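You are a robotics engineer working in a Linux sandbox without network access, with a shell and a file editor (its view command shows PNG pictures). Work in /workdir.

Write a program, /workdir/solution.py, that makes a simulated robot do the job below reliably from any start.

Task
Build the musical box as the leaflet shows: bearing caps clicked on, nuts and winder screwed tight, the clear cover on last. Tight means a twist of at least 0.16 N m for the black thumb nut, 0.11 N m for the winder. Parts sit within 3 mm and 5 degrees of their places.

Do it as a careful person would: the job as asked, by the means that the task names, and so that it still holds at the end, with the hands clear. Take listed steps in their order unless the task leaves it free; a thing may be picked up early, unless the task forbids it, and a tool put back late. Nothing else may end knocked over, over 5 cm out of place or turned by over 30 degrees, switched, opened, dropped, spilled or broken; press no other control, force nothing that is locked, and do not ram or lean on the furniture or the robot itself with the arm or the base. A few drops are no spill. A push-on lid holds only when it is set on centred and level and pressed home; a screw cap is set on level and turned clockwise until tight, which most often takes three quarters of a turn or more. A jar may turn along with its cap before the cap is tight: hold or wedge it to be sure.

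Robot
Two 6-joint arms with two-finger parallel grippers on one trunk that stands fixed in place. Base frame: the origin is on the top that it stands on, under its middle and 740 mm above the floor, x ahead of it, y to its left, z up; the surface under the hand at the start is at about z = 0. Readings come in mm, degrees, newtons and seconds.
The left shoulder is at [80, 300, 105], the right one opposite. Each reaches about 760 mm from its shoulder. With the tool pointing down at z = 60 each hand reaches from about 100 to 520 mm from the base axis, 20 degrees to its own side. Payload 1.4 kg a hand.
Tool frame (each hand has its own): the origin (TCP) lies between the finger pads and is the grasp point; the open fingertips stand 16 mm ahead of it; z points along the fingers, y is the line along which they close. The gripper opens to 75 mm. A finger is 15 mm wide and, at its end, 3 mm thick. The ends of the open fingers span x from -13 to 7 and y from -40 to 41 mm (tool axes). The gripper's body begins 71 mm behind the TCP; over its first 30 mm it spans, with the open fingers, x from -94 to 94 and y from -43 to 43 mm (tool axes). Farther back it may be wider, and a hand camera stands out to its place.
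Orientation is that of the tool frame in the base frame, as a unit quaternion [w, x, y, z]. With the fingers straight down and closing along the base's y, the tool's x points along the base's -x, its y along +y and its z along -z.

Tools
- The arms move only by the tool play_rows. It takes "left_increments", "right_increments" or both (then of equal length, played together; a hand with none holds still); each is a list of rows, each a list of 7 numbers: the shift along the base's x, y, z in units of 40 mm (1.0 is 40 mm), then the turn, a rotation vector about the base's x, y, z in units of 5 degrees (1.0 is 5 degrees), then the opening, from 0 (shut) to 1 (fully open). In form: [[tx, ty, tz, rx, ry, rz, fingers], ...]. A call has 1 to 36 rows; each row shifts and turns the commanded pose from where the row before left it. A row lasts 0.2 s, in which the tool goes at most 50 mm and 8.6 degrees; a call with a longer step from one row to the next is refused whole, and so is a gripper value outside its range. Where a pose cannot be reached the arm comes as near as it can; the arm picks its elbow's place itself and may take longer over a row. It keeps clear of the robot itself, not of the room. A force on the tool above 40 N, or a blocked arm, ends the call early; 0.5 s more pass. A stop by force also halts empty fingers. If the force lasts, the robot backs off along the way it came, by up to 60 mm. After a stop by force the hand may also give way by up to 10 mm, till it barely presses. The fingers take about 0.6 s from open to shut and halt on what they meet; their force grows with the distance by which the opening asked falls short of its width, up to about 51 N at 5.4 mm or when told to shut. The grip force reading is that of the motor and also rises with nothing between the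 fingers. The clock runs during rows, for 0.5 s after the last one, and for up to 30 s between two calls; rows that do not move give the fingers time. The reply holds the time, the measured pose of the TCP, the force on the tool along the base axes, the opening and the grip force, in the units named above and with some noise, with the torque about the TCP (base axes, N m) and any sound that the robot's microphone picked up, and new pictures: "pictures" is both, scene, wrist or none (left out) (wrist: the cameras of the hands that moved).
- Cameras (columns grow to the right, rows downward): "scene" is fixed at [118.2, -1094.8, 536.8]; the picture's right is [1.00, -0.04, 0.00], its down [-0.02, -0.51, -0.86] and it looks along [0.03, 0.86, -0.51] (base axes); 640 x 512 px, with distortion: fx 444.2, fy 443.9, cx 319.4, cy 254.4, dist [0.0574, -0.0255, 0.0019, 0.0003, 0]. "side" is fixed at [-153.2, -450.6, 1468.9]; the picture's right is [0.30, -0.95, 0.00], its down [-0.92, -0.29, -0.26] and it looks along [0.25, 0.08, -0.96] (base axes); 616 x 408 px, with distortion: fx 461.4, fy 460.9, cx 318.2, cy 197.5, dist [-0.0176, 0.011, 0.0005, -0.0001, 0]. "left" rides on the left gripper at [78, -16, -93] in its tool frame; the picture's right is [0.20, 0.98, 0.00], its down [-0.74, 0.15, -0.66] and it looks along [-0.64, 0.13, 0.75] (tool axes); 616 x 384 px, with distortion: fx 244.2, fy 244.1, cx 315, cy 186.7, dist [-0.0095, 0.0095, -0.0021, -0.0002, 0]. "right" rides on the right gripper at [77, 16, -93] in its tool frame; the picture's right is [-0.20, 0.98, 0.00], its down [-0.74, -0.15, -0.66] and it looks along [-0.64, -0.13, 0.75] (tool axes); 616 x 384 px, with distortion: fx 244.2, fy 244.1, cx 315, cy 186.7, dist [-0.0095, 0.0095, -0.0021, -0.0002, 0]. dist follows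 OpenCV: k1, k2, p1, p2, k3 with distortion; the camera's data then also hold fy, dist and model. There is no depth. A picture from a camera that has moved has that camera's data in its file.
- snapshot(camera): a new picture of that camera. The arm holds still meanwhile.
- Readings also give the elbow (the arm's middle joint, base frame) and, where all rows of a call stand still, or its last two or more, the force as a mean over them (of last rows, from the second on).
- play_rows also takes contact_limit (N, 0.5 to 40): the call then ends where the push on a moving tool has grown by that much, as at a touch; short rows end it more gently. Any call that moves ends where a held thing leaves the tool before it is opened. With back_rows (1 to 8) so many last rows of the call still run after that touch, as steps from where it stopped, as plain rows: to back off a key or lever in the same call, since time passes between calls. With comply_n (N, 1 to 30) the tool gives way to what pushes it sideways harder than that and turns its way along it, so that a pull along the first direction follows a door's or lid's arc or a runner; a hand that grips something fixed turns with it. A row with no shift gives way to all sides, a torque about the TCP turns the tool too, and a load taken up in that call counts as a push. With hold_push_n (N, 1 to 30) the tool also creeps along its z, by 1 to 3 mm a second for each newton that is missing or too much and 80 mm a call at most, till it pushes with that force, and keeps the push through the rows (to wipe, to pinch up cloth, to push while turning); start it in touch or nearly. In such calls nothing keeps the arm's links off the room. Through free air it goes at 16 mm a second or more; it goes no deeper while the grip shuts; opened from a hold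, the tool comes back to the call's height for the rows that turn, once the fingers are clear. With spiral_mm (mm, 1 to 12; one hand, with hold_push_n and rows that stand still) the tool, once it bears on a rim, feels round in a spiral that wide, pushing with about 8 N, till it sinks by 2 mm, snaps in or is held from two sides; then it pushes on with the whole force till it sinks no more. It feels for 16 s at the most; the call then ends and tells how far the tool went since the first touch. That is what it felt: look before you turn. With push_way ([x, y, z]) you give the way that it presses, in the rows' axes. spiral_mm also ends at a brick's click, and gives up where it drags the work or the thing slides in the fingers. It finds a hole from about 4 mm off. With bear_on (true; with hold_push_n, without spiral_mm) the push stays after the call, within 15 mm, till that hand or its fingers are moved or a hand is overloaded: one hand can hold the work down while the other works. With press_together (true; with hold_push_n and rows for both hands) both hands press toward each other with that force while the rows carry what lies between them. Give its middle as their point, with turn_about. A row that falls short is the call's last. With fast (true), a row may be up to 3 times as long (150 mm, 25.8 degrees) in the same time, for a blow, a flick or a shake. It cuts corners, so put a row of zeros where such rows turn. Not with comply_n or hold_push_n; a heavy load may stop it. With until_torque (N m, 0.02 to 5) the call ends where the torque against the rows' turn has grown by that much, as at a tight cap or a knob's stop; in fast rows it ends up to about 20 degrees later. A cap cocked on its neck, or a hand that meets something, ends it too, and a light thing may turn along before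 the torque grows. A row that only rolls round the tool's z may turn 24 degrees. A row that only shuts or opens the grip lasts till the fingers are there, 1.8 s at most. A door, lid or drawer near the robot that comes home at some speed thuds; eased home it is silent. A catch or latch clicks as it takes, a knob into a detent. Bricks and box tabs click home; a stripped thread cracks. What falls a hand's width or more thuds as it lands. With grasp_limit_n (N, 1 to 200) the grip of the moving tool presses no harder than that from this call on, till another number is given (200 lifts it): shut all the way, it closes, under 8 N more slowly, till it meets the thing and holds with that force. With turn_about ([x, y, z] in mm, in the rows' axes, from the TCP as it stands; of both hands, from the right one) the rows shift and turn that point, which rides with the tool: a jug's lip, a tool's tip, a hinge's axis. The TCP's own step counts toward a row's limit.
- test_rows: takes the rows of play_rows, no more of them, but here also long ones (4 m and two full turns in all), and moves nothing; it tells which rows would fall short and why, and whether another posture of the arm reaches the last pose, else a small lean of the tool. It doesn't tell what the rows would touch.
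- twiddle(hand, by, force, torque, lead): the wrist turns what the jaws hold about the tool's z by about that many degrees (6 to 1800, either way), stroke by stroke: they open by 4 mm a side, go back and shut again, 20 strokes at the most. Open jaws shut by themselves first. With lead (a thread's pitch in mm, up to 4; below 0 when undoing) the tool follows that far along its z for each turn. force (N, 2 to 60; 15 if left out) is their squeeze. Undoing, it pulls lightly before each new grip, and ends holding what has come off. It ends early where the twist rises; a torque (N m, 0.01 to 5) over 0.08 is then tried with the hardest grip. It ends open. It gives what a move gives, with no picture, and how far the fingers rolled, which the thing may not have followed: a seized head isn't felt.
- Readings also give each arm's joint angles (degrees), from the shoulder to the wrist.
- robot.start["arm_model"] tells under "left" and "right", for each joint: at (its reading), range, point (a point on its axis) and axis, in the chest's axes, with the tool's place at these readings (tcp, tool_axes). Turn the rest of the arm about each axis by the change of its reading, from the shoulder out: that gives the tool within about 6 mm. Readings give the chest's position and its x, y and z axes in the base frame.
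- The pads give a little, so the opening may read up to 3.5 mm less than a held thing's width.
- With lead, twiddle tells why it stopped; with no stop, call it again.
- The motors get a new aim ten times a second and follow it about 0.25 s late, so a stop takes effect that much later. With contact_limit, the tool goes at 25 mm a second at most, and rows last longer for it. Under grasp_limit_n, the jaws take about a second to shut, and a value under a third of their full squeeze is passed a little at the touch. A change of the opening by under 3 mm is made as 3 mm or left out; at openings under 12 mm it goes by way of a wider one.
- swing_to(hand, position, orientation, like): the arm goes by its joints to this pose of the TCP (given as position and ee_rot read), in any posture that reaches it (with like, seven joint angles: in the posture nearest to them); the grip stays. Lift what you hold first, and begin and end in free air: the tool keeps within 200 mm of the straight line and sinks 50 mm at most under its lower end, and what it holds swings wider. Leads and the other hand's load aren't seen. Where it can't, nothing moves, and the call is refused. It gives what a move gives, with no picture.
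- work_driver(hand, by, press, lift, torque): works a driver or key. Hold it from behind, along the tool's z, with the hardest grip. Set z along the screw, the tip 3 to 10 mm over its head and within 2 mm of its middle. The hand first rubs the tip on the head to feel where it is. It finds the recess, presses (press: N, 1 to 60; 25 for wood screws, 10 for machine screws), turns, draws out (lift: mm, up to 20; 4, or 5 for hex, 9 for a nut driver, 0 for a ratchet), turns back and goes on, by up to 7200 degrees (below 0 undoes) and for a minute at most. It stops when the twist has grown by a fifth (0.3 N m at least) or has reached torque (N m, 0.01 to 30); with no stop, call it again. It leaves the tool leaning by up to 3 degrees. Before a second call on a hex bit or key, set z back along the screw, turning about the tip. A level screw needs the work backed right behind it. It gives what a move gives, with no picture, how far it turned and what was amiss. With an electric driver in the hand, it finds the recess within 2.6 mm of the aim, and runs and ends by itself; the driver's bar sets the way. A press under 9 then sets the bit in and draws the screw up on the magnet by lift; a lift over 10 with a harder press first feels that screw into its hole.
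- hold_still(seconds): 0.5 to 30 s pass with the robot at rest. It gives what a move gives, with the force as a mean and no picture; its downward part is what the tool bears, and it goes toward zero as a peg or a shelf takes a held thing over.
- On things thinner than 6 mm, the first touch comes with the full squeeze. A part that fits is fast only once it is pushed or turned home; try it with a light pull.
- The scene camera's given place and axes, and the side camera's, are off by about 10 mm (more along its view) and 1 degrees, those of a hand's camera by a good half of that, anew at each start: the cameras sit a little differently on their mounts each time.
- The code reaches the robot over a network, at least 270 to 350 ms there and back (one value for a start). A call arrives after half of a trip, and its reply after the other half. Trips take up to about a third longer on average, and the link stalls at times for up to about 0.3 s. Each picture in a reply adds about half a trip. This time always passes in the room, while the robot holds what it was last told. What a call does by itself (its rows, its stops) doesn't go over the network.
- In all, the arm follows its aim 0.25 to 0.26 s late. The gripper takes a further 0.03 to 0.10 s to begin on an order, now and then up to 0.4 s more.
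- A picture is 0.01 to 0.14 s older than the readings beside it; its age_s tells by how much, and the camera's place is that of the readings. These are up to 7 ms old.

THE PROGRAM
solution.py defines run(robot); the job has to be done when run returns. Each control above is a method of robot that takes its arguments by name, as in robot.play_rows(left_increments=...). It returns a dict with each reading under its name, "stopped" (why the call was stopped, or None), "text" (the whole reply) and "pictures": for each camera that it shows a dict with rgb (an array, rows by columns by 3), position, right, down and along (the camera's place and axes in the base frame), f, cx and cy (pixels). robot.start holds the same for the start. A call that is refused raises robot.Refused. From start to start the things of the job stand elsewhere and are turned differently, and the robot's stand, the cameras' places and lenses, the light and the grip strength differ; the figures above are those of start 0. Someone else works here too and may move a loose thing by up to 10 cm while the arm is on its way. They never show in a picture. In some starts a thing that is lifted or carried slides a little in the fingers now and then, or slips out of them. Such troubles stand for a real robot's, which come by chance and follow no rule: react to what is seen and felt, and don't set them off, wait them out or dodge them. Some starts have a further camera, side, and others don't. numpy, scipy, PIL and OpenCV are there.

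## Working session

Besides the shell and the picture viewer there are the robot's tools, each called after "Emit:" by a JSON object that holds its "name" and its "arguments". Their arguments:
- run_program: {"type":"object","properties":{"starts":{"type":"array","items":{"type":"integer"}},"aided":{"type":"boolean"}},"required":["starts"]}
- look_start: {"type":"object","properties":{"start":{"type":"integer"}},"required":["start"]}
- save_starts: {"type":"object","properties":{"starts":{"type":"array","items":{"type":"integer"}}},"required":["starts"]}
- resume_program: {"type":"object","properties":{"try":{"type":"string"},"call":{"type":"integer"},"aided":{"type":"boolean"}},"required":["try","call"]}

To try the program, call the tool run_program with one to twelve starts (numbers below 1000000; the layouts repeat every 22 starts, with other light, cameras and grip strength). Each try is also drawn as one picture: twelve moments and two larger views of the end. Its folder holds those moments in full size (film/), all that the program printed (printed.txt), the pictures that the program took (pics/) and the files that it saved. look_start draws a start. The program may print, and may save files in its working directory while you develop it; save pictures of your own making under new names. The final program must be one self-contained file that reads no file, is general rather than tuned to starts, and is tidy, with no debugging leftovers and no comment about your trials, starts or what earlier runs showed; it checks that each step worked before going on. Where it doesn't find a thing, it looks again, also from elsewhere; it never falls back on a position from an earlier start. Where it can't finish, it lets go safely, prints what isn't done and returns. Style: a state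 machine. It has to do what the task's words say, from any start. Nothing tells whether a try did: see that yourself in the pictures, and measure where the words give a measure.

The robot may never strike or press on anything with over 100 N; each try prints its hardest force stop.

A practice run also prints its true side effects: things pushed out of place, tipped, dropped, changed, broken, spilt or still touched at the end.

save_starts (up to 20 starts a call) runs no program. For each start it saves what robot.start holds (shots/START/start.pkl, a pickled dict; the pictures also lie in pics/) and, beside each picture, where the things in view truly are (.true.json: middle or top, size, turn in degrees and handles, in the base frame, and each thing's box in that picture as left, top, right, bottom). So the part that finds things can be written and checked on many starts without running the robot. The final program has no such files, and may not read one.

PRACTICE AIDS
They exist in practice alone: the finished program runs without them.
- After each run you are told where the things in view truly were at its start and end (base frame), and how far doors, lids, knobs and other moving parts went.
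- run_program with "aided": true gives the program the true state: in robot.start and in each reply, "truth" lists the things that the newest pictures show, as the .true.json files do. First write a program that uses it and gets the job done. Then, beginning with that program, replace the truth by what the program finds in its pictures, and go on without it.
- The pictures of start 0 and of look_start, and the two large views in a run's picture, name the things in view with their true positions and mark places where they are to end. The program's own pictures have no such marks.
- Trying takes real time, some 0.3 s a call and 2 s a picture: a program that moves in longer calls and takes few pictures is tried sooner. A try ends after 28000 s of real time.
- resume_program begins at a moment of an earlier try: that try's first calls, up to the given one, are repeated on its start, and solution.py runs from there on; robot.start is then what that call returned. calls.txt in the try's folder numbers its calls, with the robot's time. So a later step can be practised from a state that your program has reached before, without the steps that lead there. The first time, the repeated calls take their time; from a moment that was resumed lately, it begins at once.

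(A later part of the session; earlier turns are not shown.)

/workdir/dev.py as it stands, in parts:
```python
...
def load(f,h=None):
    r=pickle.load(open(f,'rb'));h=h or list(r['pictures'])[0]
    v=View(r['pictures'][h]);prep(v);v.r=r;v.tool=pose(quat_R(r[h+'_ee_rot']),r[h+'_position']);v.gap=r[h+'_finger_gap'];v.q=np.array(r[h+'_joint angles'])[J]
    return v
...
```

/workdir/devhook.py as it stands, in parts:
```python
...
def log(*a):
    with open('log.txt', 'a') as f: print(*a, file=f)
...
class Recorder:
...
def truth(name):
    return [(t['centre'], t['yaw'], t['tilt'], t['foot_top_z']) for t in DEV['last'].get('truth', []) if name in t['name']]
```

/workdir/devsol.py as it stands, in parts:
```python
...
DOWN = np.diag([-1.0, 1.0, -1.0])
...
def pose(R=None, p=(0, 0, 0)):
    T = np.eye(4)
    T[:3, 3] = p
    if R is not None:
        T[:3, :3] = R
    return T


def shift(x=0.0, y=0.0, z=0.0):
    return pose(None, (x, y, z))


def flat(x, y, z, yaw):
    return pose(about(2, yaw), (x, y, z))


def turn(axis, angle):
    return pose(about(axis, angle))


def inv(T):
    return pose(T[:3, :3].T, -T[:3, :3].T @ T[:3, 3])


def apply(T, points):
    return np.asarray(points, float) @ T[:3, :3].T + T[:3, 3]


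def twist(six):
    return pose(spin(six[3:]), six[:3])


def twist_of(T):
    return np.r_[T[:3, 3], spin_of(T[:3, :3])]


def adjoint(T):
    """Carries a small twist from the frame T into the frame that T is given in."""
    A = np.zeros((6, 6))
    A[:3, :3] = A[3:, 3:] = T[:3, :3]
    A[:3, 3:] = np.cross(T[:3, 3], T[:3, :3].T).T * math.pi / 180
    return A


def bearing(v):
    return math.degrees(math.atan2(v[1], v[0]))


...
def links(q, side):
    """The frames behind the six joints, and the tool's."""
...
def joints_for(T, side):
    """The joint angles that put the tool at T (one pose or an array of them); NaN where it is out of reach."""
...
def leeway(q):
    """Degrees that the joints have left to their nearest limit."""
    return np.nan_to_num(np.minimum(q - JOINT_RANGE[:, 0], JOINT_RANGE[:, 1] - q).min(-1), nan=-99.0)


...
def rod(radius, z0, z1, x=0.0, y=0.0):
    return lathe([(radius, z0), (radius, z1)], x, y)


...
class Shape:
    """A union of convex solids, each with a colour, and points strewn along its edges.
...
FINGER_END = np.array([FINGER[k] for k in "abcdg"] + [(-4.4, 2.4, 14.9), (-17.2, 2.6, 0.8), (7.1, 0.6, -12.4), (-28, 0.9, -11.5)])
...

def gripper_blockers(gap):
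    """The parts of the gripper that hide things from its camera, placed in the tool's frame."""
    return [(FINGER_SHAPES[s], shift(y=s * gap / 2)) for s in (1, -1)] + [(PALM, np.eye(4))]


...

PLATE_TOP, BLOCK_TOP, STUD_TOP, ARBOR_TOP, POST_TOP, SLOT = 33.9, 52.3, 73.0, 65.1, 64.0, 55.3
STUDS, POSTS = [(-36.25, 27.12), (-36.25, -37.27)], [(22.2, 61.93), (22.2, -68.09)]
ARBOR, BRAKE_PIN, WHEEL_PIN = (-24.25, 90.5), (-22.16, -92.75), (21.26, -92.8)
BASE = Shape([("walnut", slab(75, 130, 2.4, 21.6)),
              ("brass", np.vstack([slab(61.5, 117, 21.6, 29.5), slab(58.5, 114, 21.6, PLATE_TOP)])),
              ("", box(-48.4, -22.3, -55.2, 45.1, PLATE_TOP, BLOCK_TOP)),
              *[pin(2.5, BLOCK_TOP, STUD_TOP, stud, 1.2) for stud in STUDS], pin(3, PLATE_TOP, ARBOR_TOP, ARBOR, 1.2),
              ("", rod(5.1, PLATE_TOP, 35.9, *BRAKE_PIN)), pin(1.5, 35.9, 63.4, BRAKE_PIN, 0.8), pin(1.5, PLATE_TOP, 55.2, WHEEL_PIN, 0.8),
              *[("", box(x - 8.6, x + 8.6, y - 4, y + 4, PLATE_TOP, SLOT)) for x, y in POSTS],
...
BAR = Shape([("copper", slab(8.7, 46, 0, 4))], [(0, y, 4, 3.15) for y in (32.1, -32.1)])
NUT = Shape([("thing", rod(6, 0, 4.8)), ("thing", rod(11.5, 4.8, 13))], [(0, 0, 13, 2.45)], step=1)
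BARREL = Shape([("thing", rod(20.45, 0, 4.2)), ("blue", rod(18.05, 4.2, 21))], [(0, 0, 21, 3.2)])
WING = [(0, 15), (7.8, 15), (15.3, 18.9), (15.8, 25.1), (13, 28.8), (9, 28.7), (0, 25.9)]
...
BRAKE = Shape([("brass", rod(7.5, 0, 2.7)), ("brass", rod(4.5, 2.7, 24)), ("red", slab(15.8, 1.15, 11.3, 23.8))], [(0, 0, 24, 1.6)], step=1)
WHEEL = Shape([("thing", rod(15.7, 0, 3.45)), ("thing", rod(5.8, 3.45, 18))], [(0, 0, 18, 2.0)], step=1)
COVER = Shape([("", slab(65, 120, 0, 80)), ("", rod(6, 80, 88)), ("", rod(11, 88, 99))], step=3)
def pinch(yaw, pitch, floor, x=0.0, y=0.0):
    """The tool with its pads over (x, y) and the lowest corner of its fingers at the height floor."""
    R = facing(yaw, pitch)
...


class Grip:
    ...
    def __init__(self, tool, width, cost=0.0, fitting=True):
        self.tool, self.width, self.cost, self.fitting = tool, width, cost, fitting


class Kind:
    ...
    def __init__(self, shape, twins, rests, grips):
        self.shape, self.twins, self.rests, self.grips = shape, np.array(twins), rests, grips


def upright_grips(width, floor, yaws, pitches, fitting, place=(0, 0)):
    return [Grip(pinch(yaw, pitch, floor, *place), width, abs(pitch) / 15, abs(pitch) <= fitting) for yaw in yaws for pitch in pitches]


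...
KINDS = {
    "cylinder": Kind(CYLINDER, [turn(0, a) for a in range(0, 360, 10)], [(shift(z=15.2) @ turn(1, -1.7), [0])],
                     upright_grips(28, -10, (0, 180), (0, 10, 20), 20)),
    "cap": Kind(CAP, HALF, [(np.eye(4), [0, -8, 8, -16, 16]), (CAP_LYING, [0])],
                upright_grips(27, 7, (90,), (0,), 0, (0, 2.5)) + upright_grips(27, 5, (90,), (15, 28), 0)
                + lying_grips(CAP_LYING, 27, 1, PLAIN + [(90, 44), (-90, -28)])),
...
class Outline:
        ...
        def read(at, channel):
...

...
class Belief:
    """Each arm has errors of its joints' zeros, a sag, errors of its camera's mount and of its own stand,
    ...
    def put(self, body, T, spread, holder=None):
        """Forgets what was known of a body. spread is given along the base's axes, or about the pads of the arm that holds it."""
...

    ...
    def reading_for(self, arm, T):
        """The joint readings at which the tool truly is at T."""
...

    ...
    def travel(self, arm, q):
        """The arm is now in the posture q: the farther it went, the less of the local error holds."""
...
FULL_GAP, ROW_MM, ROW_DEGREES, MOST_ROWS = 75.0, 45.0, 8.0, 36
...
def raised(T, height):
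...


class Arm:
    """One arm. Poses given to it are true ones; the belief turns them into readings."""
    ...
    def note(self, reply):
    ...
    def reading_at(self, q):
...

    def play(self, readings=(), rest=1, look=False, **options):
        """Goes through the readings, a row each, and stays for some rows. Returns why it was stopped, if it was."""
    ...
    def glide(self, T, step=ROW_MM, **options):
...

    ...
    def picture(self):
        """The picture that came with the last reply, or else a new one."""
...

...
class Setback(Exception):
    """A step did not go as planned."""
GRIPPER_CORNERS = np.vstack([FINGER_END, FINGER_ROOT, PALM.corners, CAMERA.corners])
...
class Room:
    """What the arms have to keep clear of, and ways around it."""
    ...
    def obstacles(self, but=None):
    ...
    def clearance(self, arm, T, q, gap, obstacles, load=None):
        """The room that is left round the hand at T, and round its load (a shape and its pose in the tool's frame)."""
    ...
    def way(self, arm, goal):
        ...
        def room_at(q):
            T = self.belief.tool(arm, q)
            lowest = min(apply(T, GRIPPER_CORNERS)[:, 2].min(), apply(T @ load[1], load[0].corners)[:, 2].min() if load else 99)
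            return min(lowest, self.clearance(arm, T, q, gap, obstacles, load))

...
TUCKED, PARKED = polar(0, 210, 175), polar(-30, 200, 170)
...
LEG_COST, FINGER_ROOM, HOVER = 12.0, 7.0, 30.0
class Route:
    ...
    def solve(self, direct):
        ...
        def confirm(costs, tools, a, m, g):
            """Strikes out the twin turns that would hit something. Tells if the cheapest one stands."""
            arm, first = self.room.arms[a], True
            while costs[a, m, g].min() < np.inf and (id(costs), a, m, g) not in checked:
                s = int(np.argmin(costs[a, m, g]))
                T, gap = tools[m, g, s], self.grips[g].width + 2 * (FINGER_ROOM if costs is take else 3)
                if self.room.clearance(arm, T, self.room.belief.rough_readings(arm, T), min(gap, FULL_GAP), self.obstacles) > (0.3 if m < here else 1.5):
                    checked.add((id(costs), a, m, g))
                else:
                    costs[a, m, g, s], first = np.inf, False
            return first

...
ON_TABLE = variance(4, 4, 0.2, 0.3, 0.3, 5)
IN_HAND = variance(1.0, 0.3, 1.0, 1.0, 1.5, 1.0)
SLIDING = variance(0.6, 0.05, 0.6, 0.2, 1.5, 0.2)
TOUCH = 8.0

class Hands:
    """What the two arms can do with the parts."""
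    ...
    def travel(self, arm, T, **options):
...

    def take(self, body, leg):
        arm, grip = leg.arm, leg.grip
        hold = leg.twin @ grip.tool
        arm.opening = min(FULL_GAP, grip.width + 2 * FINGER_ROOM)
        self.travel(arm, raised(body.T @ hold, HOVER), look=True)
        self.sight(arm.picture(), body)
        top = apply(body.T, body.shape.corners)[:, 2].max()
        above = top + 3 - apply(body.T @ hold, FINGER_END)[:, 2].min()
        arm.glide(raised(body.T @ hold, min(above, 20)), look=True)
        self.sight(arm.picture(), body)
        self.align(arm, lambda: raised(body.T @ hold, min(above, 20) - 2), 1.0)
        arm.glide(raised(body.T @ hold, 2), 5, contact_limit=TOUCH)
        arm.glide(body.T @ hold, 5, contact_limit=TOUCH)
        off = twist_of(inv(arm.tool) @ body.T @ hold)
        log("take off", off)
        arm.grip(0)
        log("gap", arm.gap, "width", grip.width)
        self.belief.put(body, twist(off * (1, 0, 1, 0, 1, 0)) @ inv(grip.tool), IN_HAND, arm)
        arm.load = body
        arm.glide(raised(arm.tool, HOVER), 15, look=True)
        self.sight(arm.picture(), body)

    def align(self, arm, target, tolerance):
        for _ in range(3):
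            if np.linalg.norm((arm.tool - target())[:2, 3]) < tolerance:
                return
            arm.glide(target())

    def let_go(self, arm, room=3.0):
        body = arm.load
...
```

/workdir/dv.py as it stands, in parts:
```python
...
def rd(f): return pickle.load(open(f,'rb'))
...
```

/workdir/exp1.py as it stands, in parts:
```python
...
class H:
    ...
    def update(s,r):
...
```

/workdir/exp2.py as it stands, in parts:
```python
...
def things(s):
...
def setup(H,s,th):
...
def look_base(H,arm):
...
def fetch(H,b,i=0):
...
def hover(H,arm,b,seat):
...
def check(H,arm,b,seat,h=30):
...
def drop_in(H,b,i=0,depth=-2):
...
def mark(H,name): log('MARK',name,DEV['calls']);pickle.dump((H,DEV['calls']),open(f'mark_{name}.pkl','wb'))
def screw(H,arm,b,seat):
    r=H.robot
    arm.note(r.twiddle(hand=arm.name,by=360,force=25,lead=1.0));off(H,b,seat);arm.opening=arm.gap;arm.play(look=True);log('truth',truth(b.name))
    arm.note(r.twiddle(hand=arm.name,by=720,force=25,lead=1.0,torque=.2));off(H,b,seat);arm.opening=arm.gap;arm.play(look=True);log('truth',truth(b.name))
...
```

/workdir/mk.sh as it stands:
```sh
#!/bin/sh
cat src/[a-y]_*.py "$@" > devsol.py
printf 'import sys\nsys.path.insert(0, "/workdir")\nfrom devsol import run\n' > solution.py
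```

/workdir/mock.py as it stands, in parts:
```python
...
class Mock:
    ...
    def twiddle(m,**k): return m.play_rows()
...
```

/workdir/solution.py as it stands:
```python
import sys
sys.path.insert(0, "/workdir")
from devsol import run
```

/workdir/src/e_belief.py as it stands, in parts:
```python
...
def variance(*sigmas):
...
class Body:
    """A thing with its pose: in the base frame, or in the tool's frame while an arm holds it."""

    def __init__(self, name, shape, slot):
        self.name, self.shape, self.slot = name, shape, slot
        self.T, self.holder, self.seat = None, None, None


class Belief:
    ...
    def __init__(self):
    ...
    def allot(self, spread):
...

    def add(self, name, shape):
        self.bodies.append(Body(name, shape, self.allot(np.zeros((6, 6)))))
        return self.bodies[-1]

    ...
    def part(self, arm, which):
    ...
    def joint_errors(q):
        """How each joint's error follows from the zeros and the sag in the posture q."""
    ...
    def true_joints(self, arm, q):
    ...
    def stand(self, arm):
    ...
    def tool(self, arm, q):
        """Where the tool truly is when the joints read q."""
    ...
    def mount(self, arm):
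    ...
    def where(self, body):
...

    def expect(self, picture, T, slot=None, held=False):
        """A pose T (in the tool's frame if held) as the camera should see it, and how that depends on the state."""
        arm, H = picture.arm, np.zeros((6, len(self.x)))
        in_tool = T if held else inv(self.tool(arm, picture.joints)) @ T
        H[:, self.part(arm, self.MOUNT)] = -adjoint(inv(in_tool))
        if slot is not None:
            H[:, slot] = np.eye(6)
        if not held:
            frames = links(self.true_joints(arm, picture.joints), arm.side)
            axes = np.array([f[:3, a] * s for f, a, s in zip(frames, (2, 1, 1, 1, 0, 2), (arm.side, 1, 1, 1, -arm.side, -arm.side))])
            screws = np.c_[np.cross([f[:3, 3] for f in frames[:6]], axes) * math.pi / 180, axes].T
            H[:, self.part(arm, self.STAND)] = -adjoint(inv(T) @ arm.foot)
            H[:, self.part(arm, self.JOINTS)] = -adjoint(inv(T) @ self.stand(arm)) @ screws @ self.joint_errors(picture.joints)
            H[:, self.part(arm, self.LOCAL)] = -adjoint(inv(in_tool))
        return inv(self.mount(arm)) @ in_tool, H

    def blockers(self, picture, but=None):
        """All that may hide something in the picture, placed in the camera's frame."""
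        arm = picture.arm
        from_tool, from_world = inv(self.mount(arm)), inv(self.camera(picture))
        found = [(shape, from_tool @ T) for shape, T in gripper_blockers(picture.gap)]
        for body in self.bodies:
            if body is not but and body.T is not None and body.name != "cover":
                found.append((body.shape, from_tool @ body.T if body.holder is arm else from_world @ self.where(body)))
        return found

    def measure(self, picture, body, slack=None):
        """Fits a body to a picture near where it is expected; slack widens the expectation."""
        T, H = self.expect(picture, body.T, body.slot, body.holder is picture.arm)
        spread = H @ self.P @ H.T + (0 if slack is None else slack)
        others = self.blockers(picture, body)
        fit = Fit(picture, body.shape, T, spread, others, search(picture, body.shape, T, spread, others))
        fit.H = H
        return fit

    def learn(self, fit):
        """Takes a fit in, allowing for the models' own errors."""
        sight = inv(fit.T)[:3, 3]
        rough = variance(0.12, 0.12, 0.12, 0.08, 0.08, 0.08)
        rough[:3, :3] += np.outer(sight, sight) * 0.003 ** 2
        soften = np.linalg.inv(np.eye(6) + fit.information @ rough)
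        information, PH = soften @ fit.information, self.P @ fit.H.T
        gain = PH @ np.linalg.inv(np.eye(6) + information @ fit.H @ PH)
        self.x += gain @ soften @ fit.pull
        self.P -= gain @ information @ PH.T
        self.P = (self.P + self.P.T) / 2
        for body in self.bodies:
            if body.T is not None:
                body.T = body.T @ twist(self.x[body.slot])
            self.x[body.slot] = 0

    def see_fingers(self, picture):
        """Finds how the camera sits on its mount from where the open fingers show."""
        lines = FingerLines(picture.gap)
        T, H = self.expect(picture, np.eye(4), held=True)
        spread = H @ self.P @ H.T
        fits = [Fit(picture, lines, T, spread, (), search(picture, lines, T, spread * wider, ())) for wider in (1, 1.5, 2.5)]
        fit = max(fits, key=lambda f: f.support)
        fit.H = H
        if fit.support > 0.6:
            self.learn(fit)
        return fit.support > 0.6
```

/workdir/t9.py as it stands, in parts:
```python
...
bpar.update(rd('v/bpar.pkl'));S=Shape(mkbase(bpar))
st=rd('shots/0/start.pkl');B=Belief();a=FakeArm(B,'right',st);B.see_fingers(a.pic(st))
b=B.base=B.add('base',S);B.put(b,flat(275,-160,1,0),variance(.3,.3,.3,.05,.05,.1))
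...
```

```bash
cd /workdir; python3 - <<'E'
import re
p='src/e_belief.py';s=open(p).read()
s=s.replace('''    def __init__(self, name, shape, slot):
        self.name, self.shape, self.slot = name, shape, slot
''','''    def __init__(self, name, shape, slot, scale):
        self.name, self.shape, self.slot, self.scale = name, shape, slot, scale
''')
s=s.replace('''    """A thing with its pose: in the base frame, or in the tool's frame while an arm holds it."""''','''    """A thing with its pose: in the base frame, or in the tool's frame while an arm holds it.

    slot and scale are where the filter keeps the pose's error, and how much larger than its model the thing looks."""''')
s=s.replace('''    def add(self, name, shape):
        self.bodies.append(Body(name, shape, self.allot(np.zeros((6, 6)))))
''','''    def add(self, name, shape):
        self.bodies.append(Body(name, shape, self.allot(np.zeros((6, 6))), self.allot(variance(0.25 / shape.radius))))
''')
a=s.index('    def expect(');b=s.index('    def blockers(')
s=s[:a]+'''    def drift(self, arm, q, T):
        """How the errors of an arm in the posture q move a frame T that is thought to ride with its tool."""
        H = np.zeros((6, len(self.x)))
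        frames = links(self.true_joints(arm, q), arm.side)
        axes = np.array([f[:3, a] * s for f, a, s in zip(frames, (2, 1, 1, 1, 0, 2), (arm.side, 1, 1, 1, -arm.side, -arm.side))])
        screws = np.c_[np.cross([f[:3, 3] for f in frames[:6]], axes) * math.pi / 180, axes].T
        H[:, self.part(arm, self.STAND)] = adjoint(inv(T) @ arm.foot)
        H[:, self.part(arm, self.JOINTS)] = adjoint(inv(T) @ self.stand(arm)) @ screws @ self.joint_errors(q)
        H[:, self.part(arm, self.LOCAL)] = adjoint(inv(T) @ self.tool(arm, q))
        return H

    def expect(self, picture, body):
        """A body's pose as the camera should see it, and how that depends on the state."""
        arm = picture.arm
        if body.holder is arm:
            in_tool, H = body.T, np.zeros((6, len(self.x)))
        else:
            T = self.where(body)
            in_tool, H = inv(self.tool(arm, picture.joints)) @ T, -self.drift(arm, picture.joints, T)
            if body.holder is not None:
                H += self.drift(body.holder, body.holder.joints, T)
        seen = inv(self.mount(arm)) @ in_tool
        ray = inv(seen)[:3, 3] - body.shape.centre
        H[:, self.part(arm, self.MOUNT)] = -adjoint(inv(in_tool))
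        H[:, body.slot], H[:3, body.scale.start] = np.eye(6), ray
        return seen @ shift(*ray * self.x[body.scale]), H

'''+s[b:]
s=s.replace("T, H = self.expect(picture, body.T, body.slot, body.holder is picture.arm)","T, H = self.expect(picture, body)")
a=s.index('    def learn(');b=s.index('    def see_fingers(')
s=s[:a]+'''    def update(self, H, information, pull):
        PH = self.P @ H.T
        gain = PH @ np.linalg.inv(np.eye(len(H)) + information @ H @ PH)
        self.x += gain @ pull
        self.P -= gain @ information @ PH.T
        self.P = (self.P + self.P.T) / 2
        for body in self.bodies:
            if body.T is not None:
                body.T = body.T @ twist(self.x[body.slot])
            self.x[body.slot] = 0

    def learn(self, fit):
        """Takes a fit in, allowing for the models' own errors."""
        sight = inv(fit.T)[:3, 3]
        rough = variance(0.12, 0.12, 0.12, 0.08, 0.08, 0.08)
        rough[:3, :3] += np.outer(sight, sight) * 0.003 ** 2
        soften = np.linalg.inv(np.eye(6) + fit.information @ rough)
        self.update(fit.H, soften @ fit.information, soften @ fit.pull)

    def feel(self, arm, point, height, sigma=0.35):
        """Takes in that a point of the tool, or of its load if it has one, touches something that high."""
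        H = self.drift(arm, arm.joints, shift(*point))[2:3]
        if arm.load is not None:
            H[:, arm.load.slot] = adjoint(inv(shift(*point)) @ self.where(arm.load))[2]
        self.update(H, np.eye(1) / sigma ** 2, np.array([height - point[2]]) / sigma ** 2)

'''+s[b:]
s=s.replace('''        T, H = self.expect(picture, np.eye(4), held=True)
''','''        T, H = inv(self.mount(picture.arm)), np.zeros((6, len(self.x)))
        H[:, self.part(picture.arm, self.MOUNT)] = -np.eye(6)
''')
open(p,'w').write(s)
E
tail -60 runs/010_start7/log.txt | cut -c1-260; grep -n "twiddle" -B12 -A6 runs/010_start5/log.txt | cut -c1-420 | head -70
```

```text
sight base True sup 0.63 con 0.57 share 0.86 surp 1.7 [ 5.03  6.79  4.08  2.3  -0.22 -4.66]
#3 t8 r  n6 [ -9.   73.7   2.5   3.5  -3.5 -34.4] {'pictures': 'wrist'} -> p [244.3, -157.4, 136.7] F [-0.4, -0.3, 0.3] M [0.01, 0.0, 0.03] gap 75.0 0.0  
sight base True sup 0.65 con 0.73 share 0.91 surp 1.3 [-0.97  1.56 -0.17  0.26 -0.13  0.03]
#4 t11 r  n11 [ 5.5 49.9  0.5  3.7 -4.6 74.8] {'pictures': 'wrist'} -> p [250.9, -107.7, 138.3] F [-0.1, -0.1, 0.2] M [0.01, 0.01, 0.0] gap 75.0 0.1  
sight base True sup 0.65 con 0.58 share 0.44 surp 1.0 [-0.31  0.78  0.22  0.12  0.09  0.15]
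#5 t16 r  n15 [   6.6  -89.1   -1.4   -6.9   13.8 -103.9] {'pictures': 'wrist'} -> p [257.7, -195.1, 136.8] F [0.3, 0.4, -0.5] M [0.02, -0.02, 0.02] gap 75.0 0.1  
sight base True sup 0.64 con 0.76 share 0.76 surp 1.0 [-0.12  0.06 -0.04  0.03 -0.11 -0.16]
MARK barrel0 5
== take barrel right 0 True
#6 t19 r  n12 [-167.  -365.7  -84.8   -1.8    4.8   31. ] {'pictures': 'wrist'} -> p [90.5, -562.7, 52.1] F [-0.5, 0.2, 0.2] M [0.05, -0.01, 0.0] gap 50.0 0.1  
sight barrel True sup 0.76 con 0.54 share 0.87 surp 2.2 [-0.8   3.63  6.85  0.54  0.94  0.11]
#7 t21 r  n2 [-2.7  1.  -6.2 -0.8  0.   0.6] {'pictures': 'wrist'} -> p [88.7, -561.4, 45.1] F [0.4, -0.5, 0.3] M [0.04, -0.03, 0.01] gap 50.0 0.1  
sight barrel True sup 0.75 con 0.50 share 0.87 surp 1.1 [ 0.13  0.36  0.13 -0.01 -0.15 -0.26]
#8 t23 r  n2 [-1.3 -0.4 -1.2 -0.1  0.3 -0.3]  -> p [87.8, -561.7, 44.7] F [0.3, -0.6, -0.4] M [0.02, 0.0, 0.0] gap 50.0 0.1  
#9 t24 r  n4 [ -0.5  -0.5 -13.9   0.    0.4  -0.2] {'contact_limit': 8.0} -> p [87.0, -561.4, 30.7] F [0.1, 0.1, 0.4] M [0.02, -0.01, 0.02] gap 50.0 0.0  
#10 t26 r  n2 [ 0.3 -0.8 -1.9  0.  -0.1  0. ] {'contact_limit': 8.0} -> p [87.6, -562.7, 29.2] F [-0.3, -0.7, -0.2] M [0.04, -0.02, 0.04] gap 50.0 0.1  
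take off [ 0.31  0.5   0.42 -0.03 -0.08  0.08]
#11 t27 r  n1 [0. 0. 0. 0. 0. 0.]  -> p [88.1, -562.5, 29.0] F [-0.9, 0.2, 0.4] M [-0.02, 0.0, 0.0] gap 33.6 54.8  
gap 33.6 width 36
#12 t28 r  n4 [ 0.3  0.8 30.1  0.  -0.   0. ] {'pictures': 'wrist'} -> p [88.0, -561.4, 57.7] F [0.9, 1.2, -0.7] M [0.01, 0.02, 0.0] gap 33.6 55.4  
sight barrel True sup 0.61 con 0.50 share 0.63 surp 1.9 [ 1.73 -0.17  0.03 -0.3   0.71  0.12]
truth [([92.0, -554.0, 40.0], 116.0, 1, [29.0, 51.0])] believed [  92.04 -554.95   39.25]
#13 t34 r  n16 [163.4 496.6  48.    5.4  -0.1 -46.8] {'pictures': 'wrist'} -> p [251.2, -65.5, 104.8] F [-0.1, 0.0, 0.0] M [-0.03, -0.01, 0.02] gap 33.6 54.8  
sight barrel True sup 0.62 con 0.03 share 0.63 surp 0.6 [ 0.05  0.   -0.21 -0.05  0.09 -0.13]
sight base True sup 0.64 con 0.64 share 0.43 surp 1.7 [-0.25 -0.26 -0.59  0.28  0.1  -0.25]
#14 t35 r  n2 [ 0.4  0.2 -9.   0.4 -0.   0.1] {'pictures': 'wrist'} -> p [251.5, -65.8, 95.6] F [0.3, 0.1, -1.2] M [0.03, -0.04, 0.02] gap 33.6 55.3  
sight barrel True sup 0.59 con 0.03 share 0.63 surp 0.4 [ 0.05 -0.01 -0.13 -0.02  0.07 -0.04]
sight base True sup 0.63 con 0.64 share 0.43 surp 0.8 [ 0.04 -0.14  0.    0.07  0.04  0.02]
truth [([251.0, -71.0, 78.0], 69.0, 1, [68.0, 89.0])] believed [250.41 -71.12  80.19]
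  offset barrel [-0.18 -0.47 35.82] [-0.19  0.08 -0.28]
#15 t38 r  n6 [ 0.1  0.4 -8.6  0.2 -0.1  0.3] {'contact_limit': 6} -> p [251.3, -64.7, 89.0] F [-0.3, -0.8, -0.9] M [-0.03, -0.03, 0.01] gap 33.6 55.8  
  offset barrel [-0.44  0.61 29.24] [-0.1   0.3   0.22]
#16 t39 r  n9 [ -0.    0.1 -31.3  -0.    0.    0. ] {'contact_limit': 6} -> p [251.1, -65.1, 83.6] F [-1.0, -0.2, -0.1] M [0.02, 0.03, 0.01] gap 33.6 54.9 STOP stopped in row 4 (right hand): the force on the tool changed by as much as was asked; the commanded 
  offset barrel [-0.62  0.22 23.82] [0.01 0.25 0.07]
#17 t40 r  n1 [0. 0. 0. 0. 0. 0.] {'pictures': 'wrist'} -> p [251.1, -65.0, 83.5] F [-0.3, -0.6, -1.2] M [0.04, -0.01, -0.01] gap 33.6 54.6  
truth [([251.0, -71.0, 67.0], 69.0, 1, [56.0, 78.0])]
MARK barrel0in 17
#18 t42 r  n2 [0. 0. 0. 0. 0. 0.]  -> p [250.9, -65.4, 83.2] F [1.4, 0.8, 0.9] M [-0.01, 0.0, -0.01] gap 39.7 0.1  
#19 t44 r  n4 [ 0.  -0.1 30.  -0.  -0.  -0. ] {'pictures': 'wrist'} -> p [251.0, -65.1, 111.9] F [0.1, 0.8, -0.2] M [-0.02, -0.02, 0.0] gap 39.7 0.0  
sight base True sup 0.61 con 0.67 share 0.51 surp 1.6 [-0.13  0.23 -0.12 -0.   -0.    0.19]
truth [([251.0, -70.0, 45.0], 68.0, 0, [34.0, 55.0])]
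sight barrel True sup 0.68 con 0.29 share 0.84 surp 1.4 [-2.84  0.74  4.53 -0.09  0.34  0.21]
  offset barrel [-1.45  2.43  4.38] [0.18 0.3  0.21]
MARK winder0 19
== take winder right 6 True
#20 t50 r  n17 [  97.3 -513.2  -55.8    4.7  -60.1   65.6] {'pictures': 'wrist'} -> p [345.6, -578.7, 57.9] F [-0.5, -0.2, 0.4] M [-0.02, 0.01, 0.02] gap 25.6 0.1  
sight winder True sup 0.56 con 0.79 share 0.86 surp 2.5 [ 0.64 -3.01  0.92 -1.54 -0.27 -0.48]
#21 t52 r  n2 [  3.6  -0.2 -17.9  -0.    1.2  -0.2] {'pictures': 'wrist'} -> p [350.8, -578.1, 41.3] F [0.0, -0.3, -0.2] M [0.02, 0.02, 0.0] gap 25.6 0.0  
sight winder True sup 0.58 con 0.81 share 0.85 surp 1.4 [ 0.11 -0.12 -0.03 -0.62 -0.37 -0.04]
#22 t53 r  n2 [-1.4 -0.7 -3.2 -0.2  1.3 -0.3]  -> p [350.6, -578.9, 37.0] F [0.0, 1.3, 0.2] M [0.02, -0.02, 0.02] gap 25.6 0.2  
#23 t54 r  n2 [-1.2  0.1  1.1 -0.1  0.  -0.3]  -> p [349.6, -578.7, 36.7] F [0.7, -0.6, -0.3] M [0.01, -0.03, 0.03] gap 25.6 0.1  
#24 t56 r  n4 [ -0.4  -0.4 -11.4   0.   -0.5   0. ] {'contact_limit': 8.0} -> p [348.3, -578.9, 26.2] F [0.3, -0.6, 1.2] M [-0.03, 0.0, -0.01] gap 25.6 0.1  
#25 t57 r  n2 [ 0.9 -0.2 -2.9 -0.2  0.   0.1] {'contact_limit': 8.0} -> p [349.8, -578.9, 24.0] F [0.2, -0.7, 0.0] M [0.02, -0.02, 0.0] gap 25.6 0.0  
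take off [ 0.91  0.13  0.1  -0.04  0.05  0.06]
#26 t59 r  n1 [0. 0. 0. 0. 0. 0.]  -> p [349.8, -578.8, 23.7] F [0.0, -0.9, 0.7] M [0.03, 0.0, -0.02] gap 10.7 54.9  
gap 10.7 width 11.6
#27 t60 r  n4 [ 0.3  0.7 30.1  0.  -0.   0. ] {'pictures': 'wrist'} -> p [349.8, -578.4, 51.5] F [-1.0, -0.6, -0.5] M [0.01, 0.0, 0.0] gap 10.7 54.7  
sight winder True sup 0.54 con 0.58 share 0.70 surp 1.9 [-0.16 -0.61 -0.22 -1.64 -1.27 -0.23]
truth [([351.0, -572.0, 33.0], -56.0, 105, [23.0, 43.0])] believed [ 352.16 -573.73   33.38]
SETBACK no free way for the arm
34-#16 t42 r  n2 [-0.5  0.3 -2.9 -0.2 -0.3 -0.2]  -> p [240.3, -134.0, 93.4] F [1.2, 0.2, 3.9] M [0.0, -0.01, 0.0] gap 22.1 50.4  
35-#17 t43 r  n2 [-0.3 -0.7 -0.3 -0.   0.2 -0.3]  -> p [240.3, -134.2, 93.2] F [1.6, 0.5, 7.5] M [0.0, 0.01, 0.0] gap 22.1 50.0  
36-#18 t44 r  n2 [-0.3 -0.5 -0.1 -0.   0.2 -0.1]  -> p [240.3, -134.2, 93.2] F [2.0, -0.3, 7.3] M [0.01, -0.01, 0.02] gap 22.1 50.0  
37-truth [([243.0, -134.0, 80.0], -152.0, 1, [73.0, 87.0]), ([302.0, -620.0, 7.0], 134.0, 0, [0.0, 13.0])] believed [ 238.78 -133.76   82.58]
38-  offset nut [ 0.35  0.47 13.79] [ 0.01 -0.15  0.09]
39-#19 t46 r  n5 [-0.3 -0.5 -7.1 -0.   0.2 -0.1] {'contact_limit': 6} -> p [239.4, -134.5, 93.5] F [-0.4, -0.3, 0.7] M [-0.03, -0.01, 0.02] gap 22.1 50.0 STOP stopped in row 3 (right hand): the force on the tool changed by as much as was asked; the commanded pose now lies on the row's line, as far along as the tool got stopped in row 3 (right hand): the force on the tool changed by as much as was asked; the commanded
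40-  offset nut [-0.59  0.18 14.1 ] [ 0.03 -0.04  0.09]
41-#20 t47 r  n6 [ -0.1   0.  -16.1  -0.    0.    0. ] {'contact_limit': 6} -> p [238.5, -134.1, 93.4] F [-0.2, 0.5, -0.3] M [-0.02, 0.02, -0.01] gap 22.1 49.9 STOP stopped in row 2 (right hand): the force on the tool changed by as much as was asked; the commanded pose now lies on the row's line, as far along as the tool got stopped in row 2 (right hand): the force on the tool changed by as much as was asked; the com
42-  offset nut [-1.53  0.56 13.99] [-0.07  0.09 -0.04]
43-#21 t48 r  n1 [0. 0. 0. 0. 0. 0.] {'pictures': 'wrist'} -> p [238.9, -134.0, 93.6] F [-0.5, -0.3, 0.0] M [0.03, 0.01, 0.0] gap 22.1 50.4  
44-truth [([241.0, -134.0, 80.0], -152.0, 1, [73.0, 87.0]), ([302.0, -620.0, 7.0], 134.0, 0, [0.0, 13.0])]
45-MARK nut0in 21
46:#22 t68 r twiddle n0  {'hand': 'right', 'by': 360, 'force': 25, 'lead': 1.0} -> p [241.9, -133.0, 90.5] F [-0.5, -0.3, 1.1] M [0.02, 0.02, 0.02] gap 0.0 28.3 STOP the grip shut on nothing fingers rolled: 40.0 | strokes: 1 | stopped: the grip shut on nothing
47-  offset nut [ 2.23  0.28 11.22] [ -1.07   0.59 139.94]
48-#23 t69 r  n1 [0. 0. 0. 0. 0. 0.] {'pictures': 'wrist'} -> p [241.9, -133.0, 90.5] F [-1.1, -0.3, 0.9] M [-0.02, -0.01, 0.02] gap 0.0 27.9  
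49-truth [([272.0, -151.0, 41.0], -82.0, 180, [34.0, 47.0]), ([302.0, -620.0, 7.0], 134.0, 0, [0.0, 13.0])]
50:#24 t72 r twiddle n0  {'hand': 'right', 'by': 720, 'force': 25, 'lead': 1.0, 'torque': 0.2} -> p [241.9, -133.0, 90.5] F [-0.2, -0.3, -0.4] M [-0.01, -0.04, 0.02] gap 0.0 28.1 STOP the jaws are shut, and hold nothing fingers rolled: 0.0 | strokes: 0 | stopped: the jaws are shut, and hold nothing
51-  offset nut [ 2.25  0.31 11.22] [ -1.09   0.45 139.94]
52-#25 t73 r  n1 [0. 0. 0. 0. 0. 0.] {'pictures': 'wrist'} -> p [241.9, -133.0, 90.5] F [-0.2, -0.2, -0.6] M [0.0, 0.0, 0.02] gap 0.0 28.2  
53-truth [([272.0, -151.0, 41.0], -82.0, 180, [34.0, 47.0]), ([302.0, -620.0, 7.0], 134.0, 0, [0.0, 13.0])]
54-#26 t75 r  n2 [0. 0. 0. 0. 0. 0.]  -> p [241.9, -133.0, 90.5] F [0.6, -0.9, -0.1] M [-0.01, -0.01, -0.01] gap 6.0 0.0  
55-#27 t76 r  n3 [ 0.2 -0.1 30.   0.  -0.  -0. ] {'pictures': 'wrist'} -> p [242.9, -132.8, 120.2] F [-0.4, 0.0, -0.3] M [0.0, 0.01, 0.0] gap 6.0 0.0  
56-sight base True sup 0.67 con 0.69 share 0.46 surp 1.2 [ 0.35 -0.59  0.69 -0.23 -0.26  0.04]
```

```bash
cd /workdir; ./mk.sh devhook.py exp2.py; cat dv.py | head -30; cat > t13.py <<'E'
exec(open('dv.py').read())
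class Rb: pass
for bx,by in((275,-160),(275,-60),(275,40),(275,90),(275,140),(225,140)):
    rb=Rb();rb.start=rd(f'shots/0/start.pkl');B=Belief();arms=[Arm(h,rb,B) for h in('right','left')]
    for a in arms: a.joints=PARKED
    room=Room(B,arms);B.base=B.add('base',BASE);B.put(B.base,flat(bx,by,0,0),np.zeros((6,6)))
    c=B.add('cover',COVER);B.put(c,flat(bx+165,by,0,0),np.zeros((6,6)))
    g=KINDS['winder'].grips[-1]
    for a in arms:
        out=[]
        for yaw in range(-180,180,10):
            T=B.base.T@flat(*ARBOR,64,yaw)@g.tool;q=joints_for(T,a.side)
            if leeway(q)>2:
                cl=room.clearance(a,T,q,16,room.obstacles())
                if cl>-15: out.append('%d:%d/%d'%(bearing(T[:3,2]),leeway(q),cl))
        print(bx,by,a.name,' '.join(out))
E
python3 t13.py
```

```text
import pickle,time,sys,glob,json,os
for f in sorted(glob.glob('/workdir/src/[a-z]_*.py')):
    if f[13] in os.environ.get('MODS','abcdefghijklmnopqrstuvwxy'): exec(compile(open(f).read(),f,'exec'))
from mont import mont
np.set_printoptions(precision=2,suppress=True,linewidth=200)
def rd(f): return pickle.load(open(f,'rb'))
def reading(r,h):
    w,x,y,z=r[h+'_ee_rot'];return pose(Rotation.from_quat([x,y,z,w]).as_matrix(),r[h+'_position'])
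def campose(p):
    u,_,vt=np.linalg.svd(np.array([p['right'],p['down'],p['along']]).T);return pose(u@vt,p['position'])
class FakeArm:
    def __init__(s,B,name,start):
        s.name=name;s.side=1 if name=='right' else -1;s.slot=B.allot(B.ARM_SPREAD);s.load=0;s.B=B;s.foot=shift(60,-300*s.side,0);s.set(start);s.believed_at=s.joints
        s.mount=inv(reading(start,name))@campose(start['pictures'][name])
    def set(s,r):
        s.joints=joints_for(reading(r,s.name),s.side);s.gap=r[s.name+'_finger_gap']
    def pic(s,r):
        s.set(r);s.B.travel(s,s.joints);p=Picture(r['pictures'][s.name],s);p.r=r;return p
def draw(pic,items,scale=2,crop=None,gamma=0.8):
    im=cv2.resize(pic.rgb[:,:,::-1],None,fx=scale,fy=scale,interpolation=cv2.INTER_CUBIC);im=((im/255.)**gamma*255).astype(np.uint8)
    for k,(shape,T,others) in enumerate(items):
        for u,v in (Outline(pic,shape,T,others).uv+.5)*scale-.5:
            cv2.circle(im,(int(u+.5),int(v+.5)),1 if scale>4.5 else 0,[(255,0,255),(0,0,255),(255,255,0)][k%3],-1)
    if crop is not None:
        x,y,r=crop;im=cv2.getRectSubPix(im,(int(2*r*scale),int(2*r*scale)),(float(x*scale),float(y*scale)))
    return im
BASEXY={0:(275,-160),1:(275,140),2:(275,40),10:(275,90),14:(275,-60),21:(225,90),3:(275,140),4:(275,140),5:(275,-160),9:(275,140),13:(225,140),20:(275,40)}
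bpar=dict(ph=21,pc=2,pw=2,px=60.1,py=114.4,pz=32,cw=1.5,ch=1.5,bx0=-47,bx1=-21.3,by0=-54.7,by1=44.6,bz=50.2,sx=-35.1,sy0=-37,sy1=26.9,sr=2.5,sz=71.4,ax=-24.3,ay=85.8,az=66.5,ar=3,
 kx=-21.1,ky=-91.8,kz=60.5,kr=1.5,fr=5,fz=34,wx=21.9,wy=-92,wz=53.2,wr=1.5,qx=22.6,qy0=-67.4,qy1=61.3,qw=8.8,qt=4,qz=49,qz2=62,qi=3.4,qi2=6.9,qz3=58,lx=75,ly=130,tc=1.5,sc=1.2,ac=1.2)
def mkbase(p):
275 -160 right -30:12/5 -20:25/0 -10:26/-5 0:21/-4
275 -160 left -140:14/-8 -130:26/0 -119:12/5 -10:2/-9 0:23/-11 10:25/-10 20:3/-7
275 -60 right -20:11/-5 -10:26/-9 0:23/-10
275 -60 left -140:5/-8 -130:19/0 -119:26/5 -110:23/5 0:22/-7 10:26/-7 20:20/-2 29:6/1
275 40 right -10:12/-11 0:24/-12 10:3/-10
275 40 left -130:4/0 -119:13/5 -110:24/5 -100:28/5 -90:25/5 -80:11/5 0:17/5 10:26/5 20:29/3 29:20/1 40:10/-8
275 90 right 10:3/-11
275 90 left -119:5/5 -110:12/5 -100:21/5 -90:30/5 -80:23/5 -70:13/-5 10:18/5 20:27/5 29:26/1 40:17/-8
275 140 right 
275 140 left -110:4/5 -100:10/5 -90:17/5 -80:24/5 -70:25/5 -59:16/-8 20:16/-8 29:25/1 40:24/-8
225 140 right 
225 140 left -119:4/5 -110:7/5 -100:11/5 -90:15/5 -80:18/5 -70:19/-4 20:20/-8 29:17/-8 40:14/-14
```

```bash
cd /workdir; python3 - <<'E'
p='src/c_models.py';s=open(p).read()
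s=s.replace('PLATE_TOP, BLOCK_TOP, STUD_TOP, ARBOR_TOP, POST_TOP, SLOT = 33.9, 52.3, 73.0, 65.1, 64.0, 55.3','PLATE_TOP, BLOCK_TOP, STUD_TOP, ARBOR_TOP, POST_TOP, SLOT = 33.9, 52.3, 73.0, 65.1, 64.0, 55.3')
s=s.replace('NUT = Shape([("thing", rod(6, 0, 4.8)), ("thing", rod(11.5, 4.8, 13))], [(0, 0, 13, 2.45)], step=1)','NUT = Shape([("thing", rod(6, 0, 4.2)), ("thing", rod(11.7, 4.2, 12.8))], [(0, 0, 12.8, 2.6)], step=1)')
s=s.replace('BARREL = Shape([("thing", rod(20.45, 0, 4.2)), ("blue", rod(18.05, 4.2, 21))], [(0, 0, 21, 3.2)])','BARREL = Shape([("thing", rod(20.7, 0, 3)), ("blue", rod(18.25, 3, 20.7))], [(0, 0, 20.7, 3.35)])')
s=s.replace('WHEEL = Shape([("thing", rod(15.7, 0, 3.45)), ("thing", rod(5.8, 3.45, 18))]','WHEEL = Shape([("thing", rod(16.3, 0, 3.2)), ("thing", rod(5.8, 3.2, 18))]')
open(p,'w').write(s)
p='src/i_skills.py';s=open(p).read()
a=s.index('    def take(');b=s.index('    def align(')
s=s[:a]+'''    def take(self, body, leg):
        arm, grip, belief = leg.arm, leg.grip, self.belief
        hold = leg.twin @ grip.tool
        arm.opening = min(FULL_GAP, grip.span + 2 * FINGER_ROOM)
        self.travel(arm, raised(body.T @ hold, HOVER), look=True)
        self.sight(arm.picture(), body)
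        floor = lowest(body.T @ hold, FINGER_END)[2]
        above = min(20, apply(body.T, body.shape.corners)[:, 2].max() + 5 - floor)
        arm.glide(raised(body.T @ hold, above), look=True)
        self.sight(arm.picture(), body)
        self.align(arm, lambda: raised(body.T @ hold, above - 1), 1.2)
        if floor < 11 and arm.glide(raised(body.T @ hold, -floor - 7), 4, contact_limit=TOUCH, look=True):
            tip = lowest(arm.tool, fingertips(arm.gap))
            log("table touch at", tip)
            if tip[2] > 7:
                raise Setback("the fingers met something on their way down")
            belief.feel(arm, tip, 0)
            self.sight(arm.picture(), body)
        arm.glide(body.T @ hold, 5, contact_limit=TOUCH)
        off = twist_of(inv(arm.tool) @ body.T @ hold)
        log("take off", off)
        arm.grip(0)
        log("gap", arm.gap, "width", grip.width)
        belief.put(body, twist(off * (1, 0, 1, 0, 1, 0)) @ inv(grip.tool), IN_HAND, arm)
        arm.load = body
        arm.glide(raised(arm.tool, HOVER), 15, look=True)
        self.sight(arm.picture(), body)

'''+s[b:]
s=s.replace("IN_HAND = variance(1.0, 0.3, 1.0, 1.0, 1.5, 1.0)","IN_HAND = variance(1.0, 0.3, 0.5, 1.0, 1.5, 1.0)").replace("TOUCH = 8.0","TOUCH = 5.0")
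open(p,'w').write(s)
p='src/c_models.py';s=open(p).read()
s=s.replace('''def gripper_blockers(gap):''','''def fingertips(gap):
    return np.vstack([FINGER_END * (1, s, 1) + (0, s * gap / 2, 0) for s in (1, -1)])


def gripper_blockers(gap):''')
s=s.replace('''        self.tool, self.width, self.cost, self.fitting = tool, width, cost, fitting
''','''        self.tool, self.width, self.cost, self.fitting, self.span = tool, width, cost, fitting, width
''')
s=s.replace('''        self.shape, self.twins, self.rests, self.grips = shape, np.array(twins), rests, grips
''','''        self.shape, self.twins, self.rests, self.grips = shape, np.array(twins), rests, grips
        for grip in grips:
            near = apply(inv(grip.tool), shape.probes)
            near = near[(np.abs(near[:, 0]) < 12) & (near[:, 2] < 28)]
            grip.span = max(grip.width, 2 * np.abs(near[:, 1]).max()) if shape is not COVER else grip.width
''')
open(p,'w').write(s)
p='src/a_geom.py';s=open(p).read()
s=s.replace('''def twist(six):''','''def lowest(T, points):
    points = apply(T, points)
    return points[np.argmin(points[:, 2])]


def twist(six):''')
open(p,'w').write(s)
p='src/g_plan.py';s=open(p).read()
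s=s.replace("T, gap = tools[m, g, s], self.grips[g].width + 2 * (FINGER_ROOM if costs is take else 3)","T, gap = tools[m, g, s], self.grips[g].span + 2 * FINGER_ROOM if costs is take else self.grips[g].width + 6")
s=s.replace("lowest = min(apply(T, GRIPPER_CORNERS)[:, 2].min(), apply(T @ load[1], load[0].corners)[:, 2].min() if load else 99)\n            return min(lowest,","height = min(lowest(T, GRIPPER_CORNERS)[2], lowest(T @ load[1], load[0].corners)[2] if load else 99)\n            return min(height,")
open(p,'w').write(s)
s=open('exp2.py').read()
s=s[:s.index('def screw(')]
s+='''def tw(H,arm,b,seat,**k):
    arm.note(H.robot.twiddle(hand=arm.name,**k));arm.opening=arm.gap;off(H,b,seat);arm.play(look=True);log('truth',truth(b.name));log('tool',twist_of(inv(H.belief.base.T@seat)@arm.tool@inv(pose(DOWN))))
def stroke(H,arm,b,seat,angle,**k):
    B=H.belief;C=B.base.T@seat;T0=arm.tool;n=math.ceil(abs(angle)/7.5);q0=B.reading_for(arm,T0)
    R0=arm.reading_at(q0);ax=shift(*B.where(b)[:3,3]) if arm.load else shift(*C[:3,3])
    rs=[arm.reading_at(B.reading_for(arm,ax@turn(2,angle*(i+1)/n)@inv(ax)@T0)) for i in range(n)]
    return arm.play(rs,**k)
def touch_test(H,R):
    B=H.belief;R.opening=30
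    for pitch in(0,25,-25,44):
        G=B.base.T@flat(22,-3,PLATE_TOP,80 if pitch>=0 else 100)@pinch(0,pitch,0)
        try:
            H.travel(R,raised(G,25),look=True);H.sight(R.picture(),B.base);R.glide(raised(G,-8),4,contact_limit=5,look=True)
            log('PLATE TOUCH',pitch,lowest(inv(B.base.T)@R.tool,fingertips(R.gap))[2]-PLATE_TOP);H.sight(R.picture(),B.base);log('PLATE TOUCH',pitch,lowest(inv(B.base.T)@R.tool,fingertips(R.gap))[2]-PLATE_TOP);R.glide(raised(R.tool,40))
        except Setback as e: log(e)
def run(robot):
    s=int(os.getcwd().split('start')[-1]);H=Hands(Recorder(robot));B=H.belief
    for a in H.arms: log('fingers',B.see_fingers(a.picture()))
    setup(H,s,things(s));R=H.arms[0];look_base(H,R)
    get=lambda k:[b for b in B.bodies if b.name==k and b.seat is None][0]
    if s in(5,8): touch_test(H,R)
    for k in {0:['cylinder','cap'],7:['barrel','winder'],8:['nut'],5:['nut'],19:['comb','bar','nut']}[s]:
        i=int(k=='cap1');k=k.rstrip('1');b=get(k);mark(H,k+str(i))
        try:
            if k=='nut':
                arm,seat=fetch(H,b,i)
                while leeway(B.reading_for(arm,B.base.T@seat@turn(2,10)@inv(b.T)))>8: seat=seat@turn(2,10)
                at=hover(H,arm,b,seat);log('scale',B.x[b.scale]);arm.glide(at(0),2,contact_limit=5,look=True);off(H,b,seat);log('truth',truth(b.name));mark(H,'nutin')
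                if s==5:
                    for _ in range(4):
                        stroke(H,arm,b,seat,-50,hold_push_n=4,look=True);off(H,b,seat);log('truth',truth(b.name))
                        if not arm.glide(raised(arm.tool,5),2,contact_limit=4): arm.glide(raised(arm.tool,-12),2,contact_limit=4)
                        off(H,b,seat)
                if s==8:
                    arm.play(rest=2,hold_push_n=5,spiral_mm=2.5,push_way=[0,0,-1],look=True);off(H,b,seat);log('truth',truth(b.name))
                    stroke(H,arm,b,seat,-200,hold_push_n=4,look=True);off(H,b,seat);log('truth',truth(b.name))
                tw(H,arm,b,seat,by=360,force=25,lead=1.0);tw(H,arm,b,seat,by=720,force=25,lead=1.0,torque=.2)
                continue
            arm,seat=drop_in(H,b,i,{'comb':15.5,'bar':0}.get(k,-2));mark(H,k+str(i)+'in')
            if k=='cap':
                for f in(10,20,30): arm.glide(raised(arm.tool,-15),3,contact_limit=f,look=True);off(H,b,seat);log('truth',truth(b.name))
                arm.play([raised(arm.reading,3)])
            H.let_go(arm,2);check(H,arm,b,seat)
        except Setback as e: log('SETBACK',e);print('setback',k,e);break
'''
open('exp3.py','w').write(s)
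E
./mk.sh devhook.py exp3.py; python3 -c "
from devsol import *
for k,v in KINDS.items(): print(k,[round(g.span) for g in v.grips][:12])"; for s in 0 5 7 8 19; do python3 mock.py $s 2>&1 | tail -3; done
```

```text
cylinder [28, 28, 28, 28, 28, 28]
cap [27, 27, 27, 27, 27, 27, 27, 27, 27, 27, 27]
comb [54, 54, 54, 54]
bar [17, 17]
nut [23, 23, 23, 23]
barrel [42, 42, 42, 42]
winder [31, 26, 26, 31, 31, 32, 31]
brake [15, 15, 15, 15]
wheel [33, 33, 33, 33]
cover [22, 22, 22, 22, 22, 22, 22, 22, 22, 22, 22, 22]
0 calls 46 t 101.00000000000057 cpu 14.440243244171143
5 calls 43 t 102.90000000000063 cpu 9.512901782989502
7 calls 32 t 75.40000000000032 cpu 12.38005018234253
8 calls 32 t 79.40000000000039 cpu 9.677852630615234
19 calls 42 t 87.00000000000043 cpu 12.661333084106445
```

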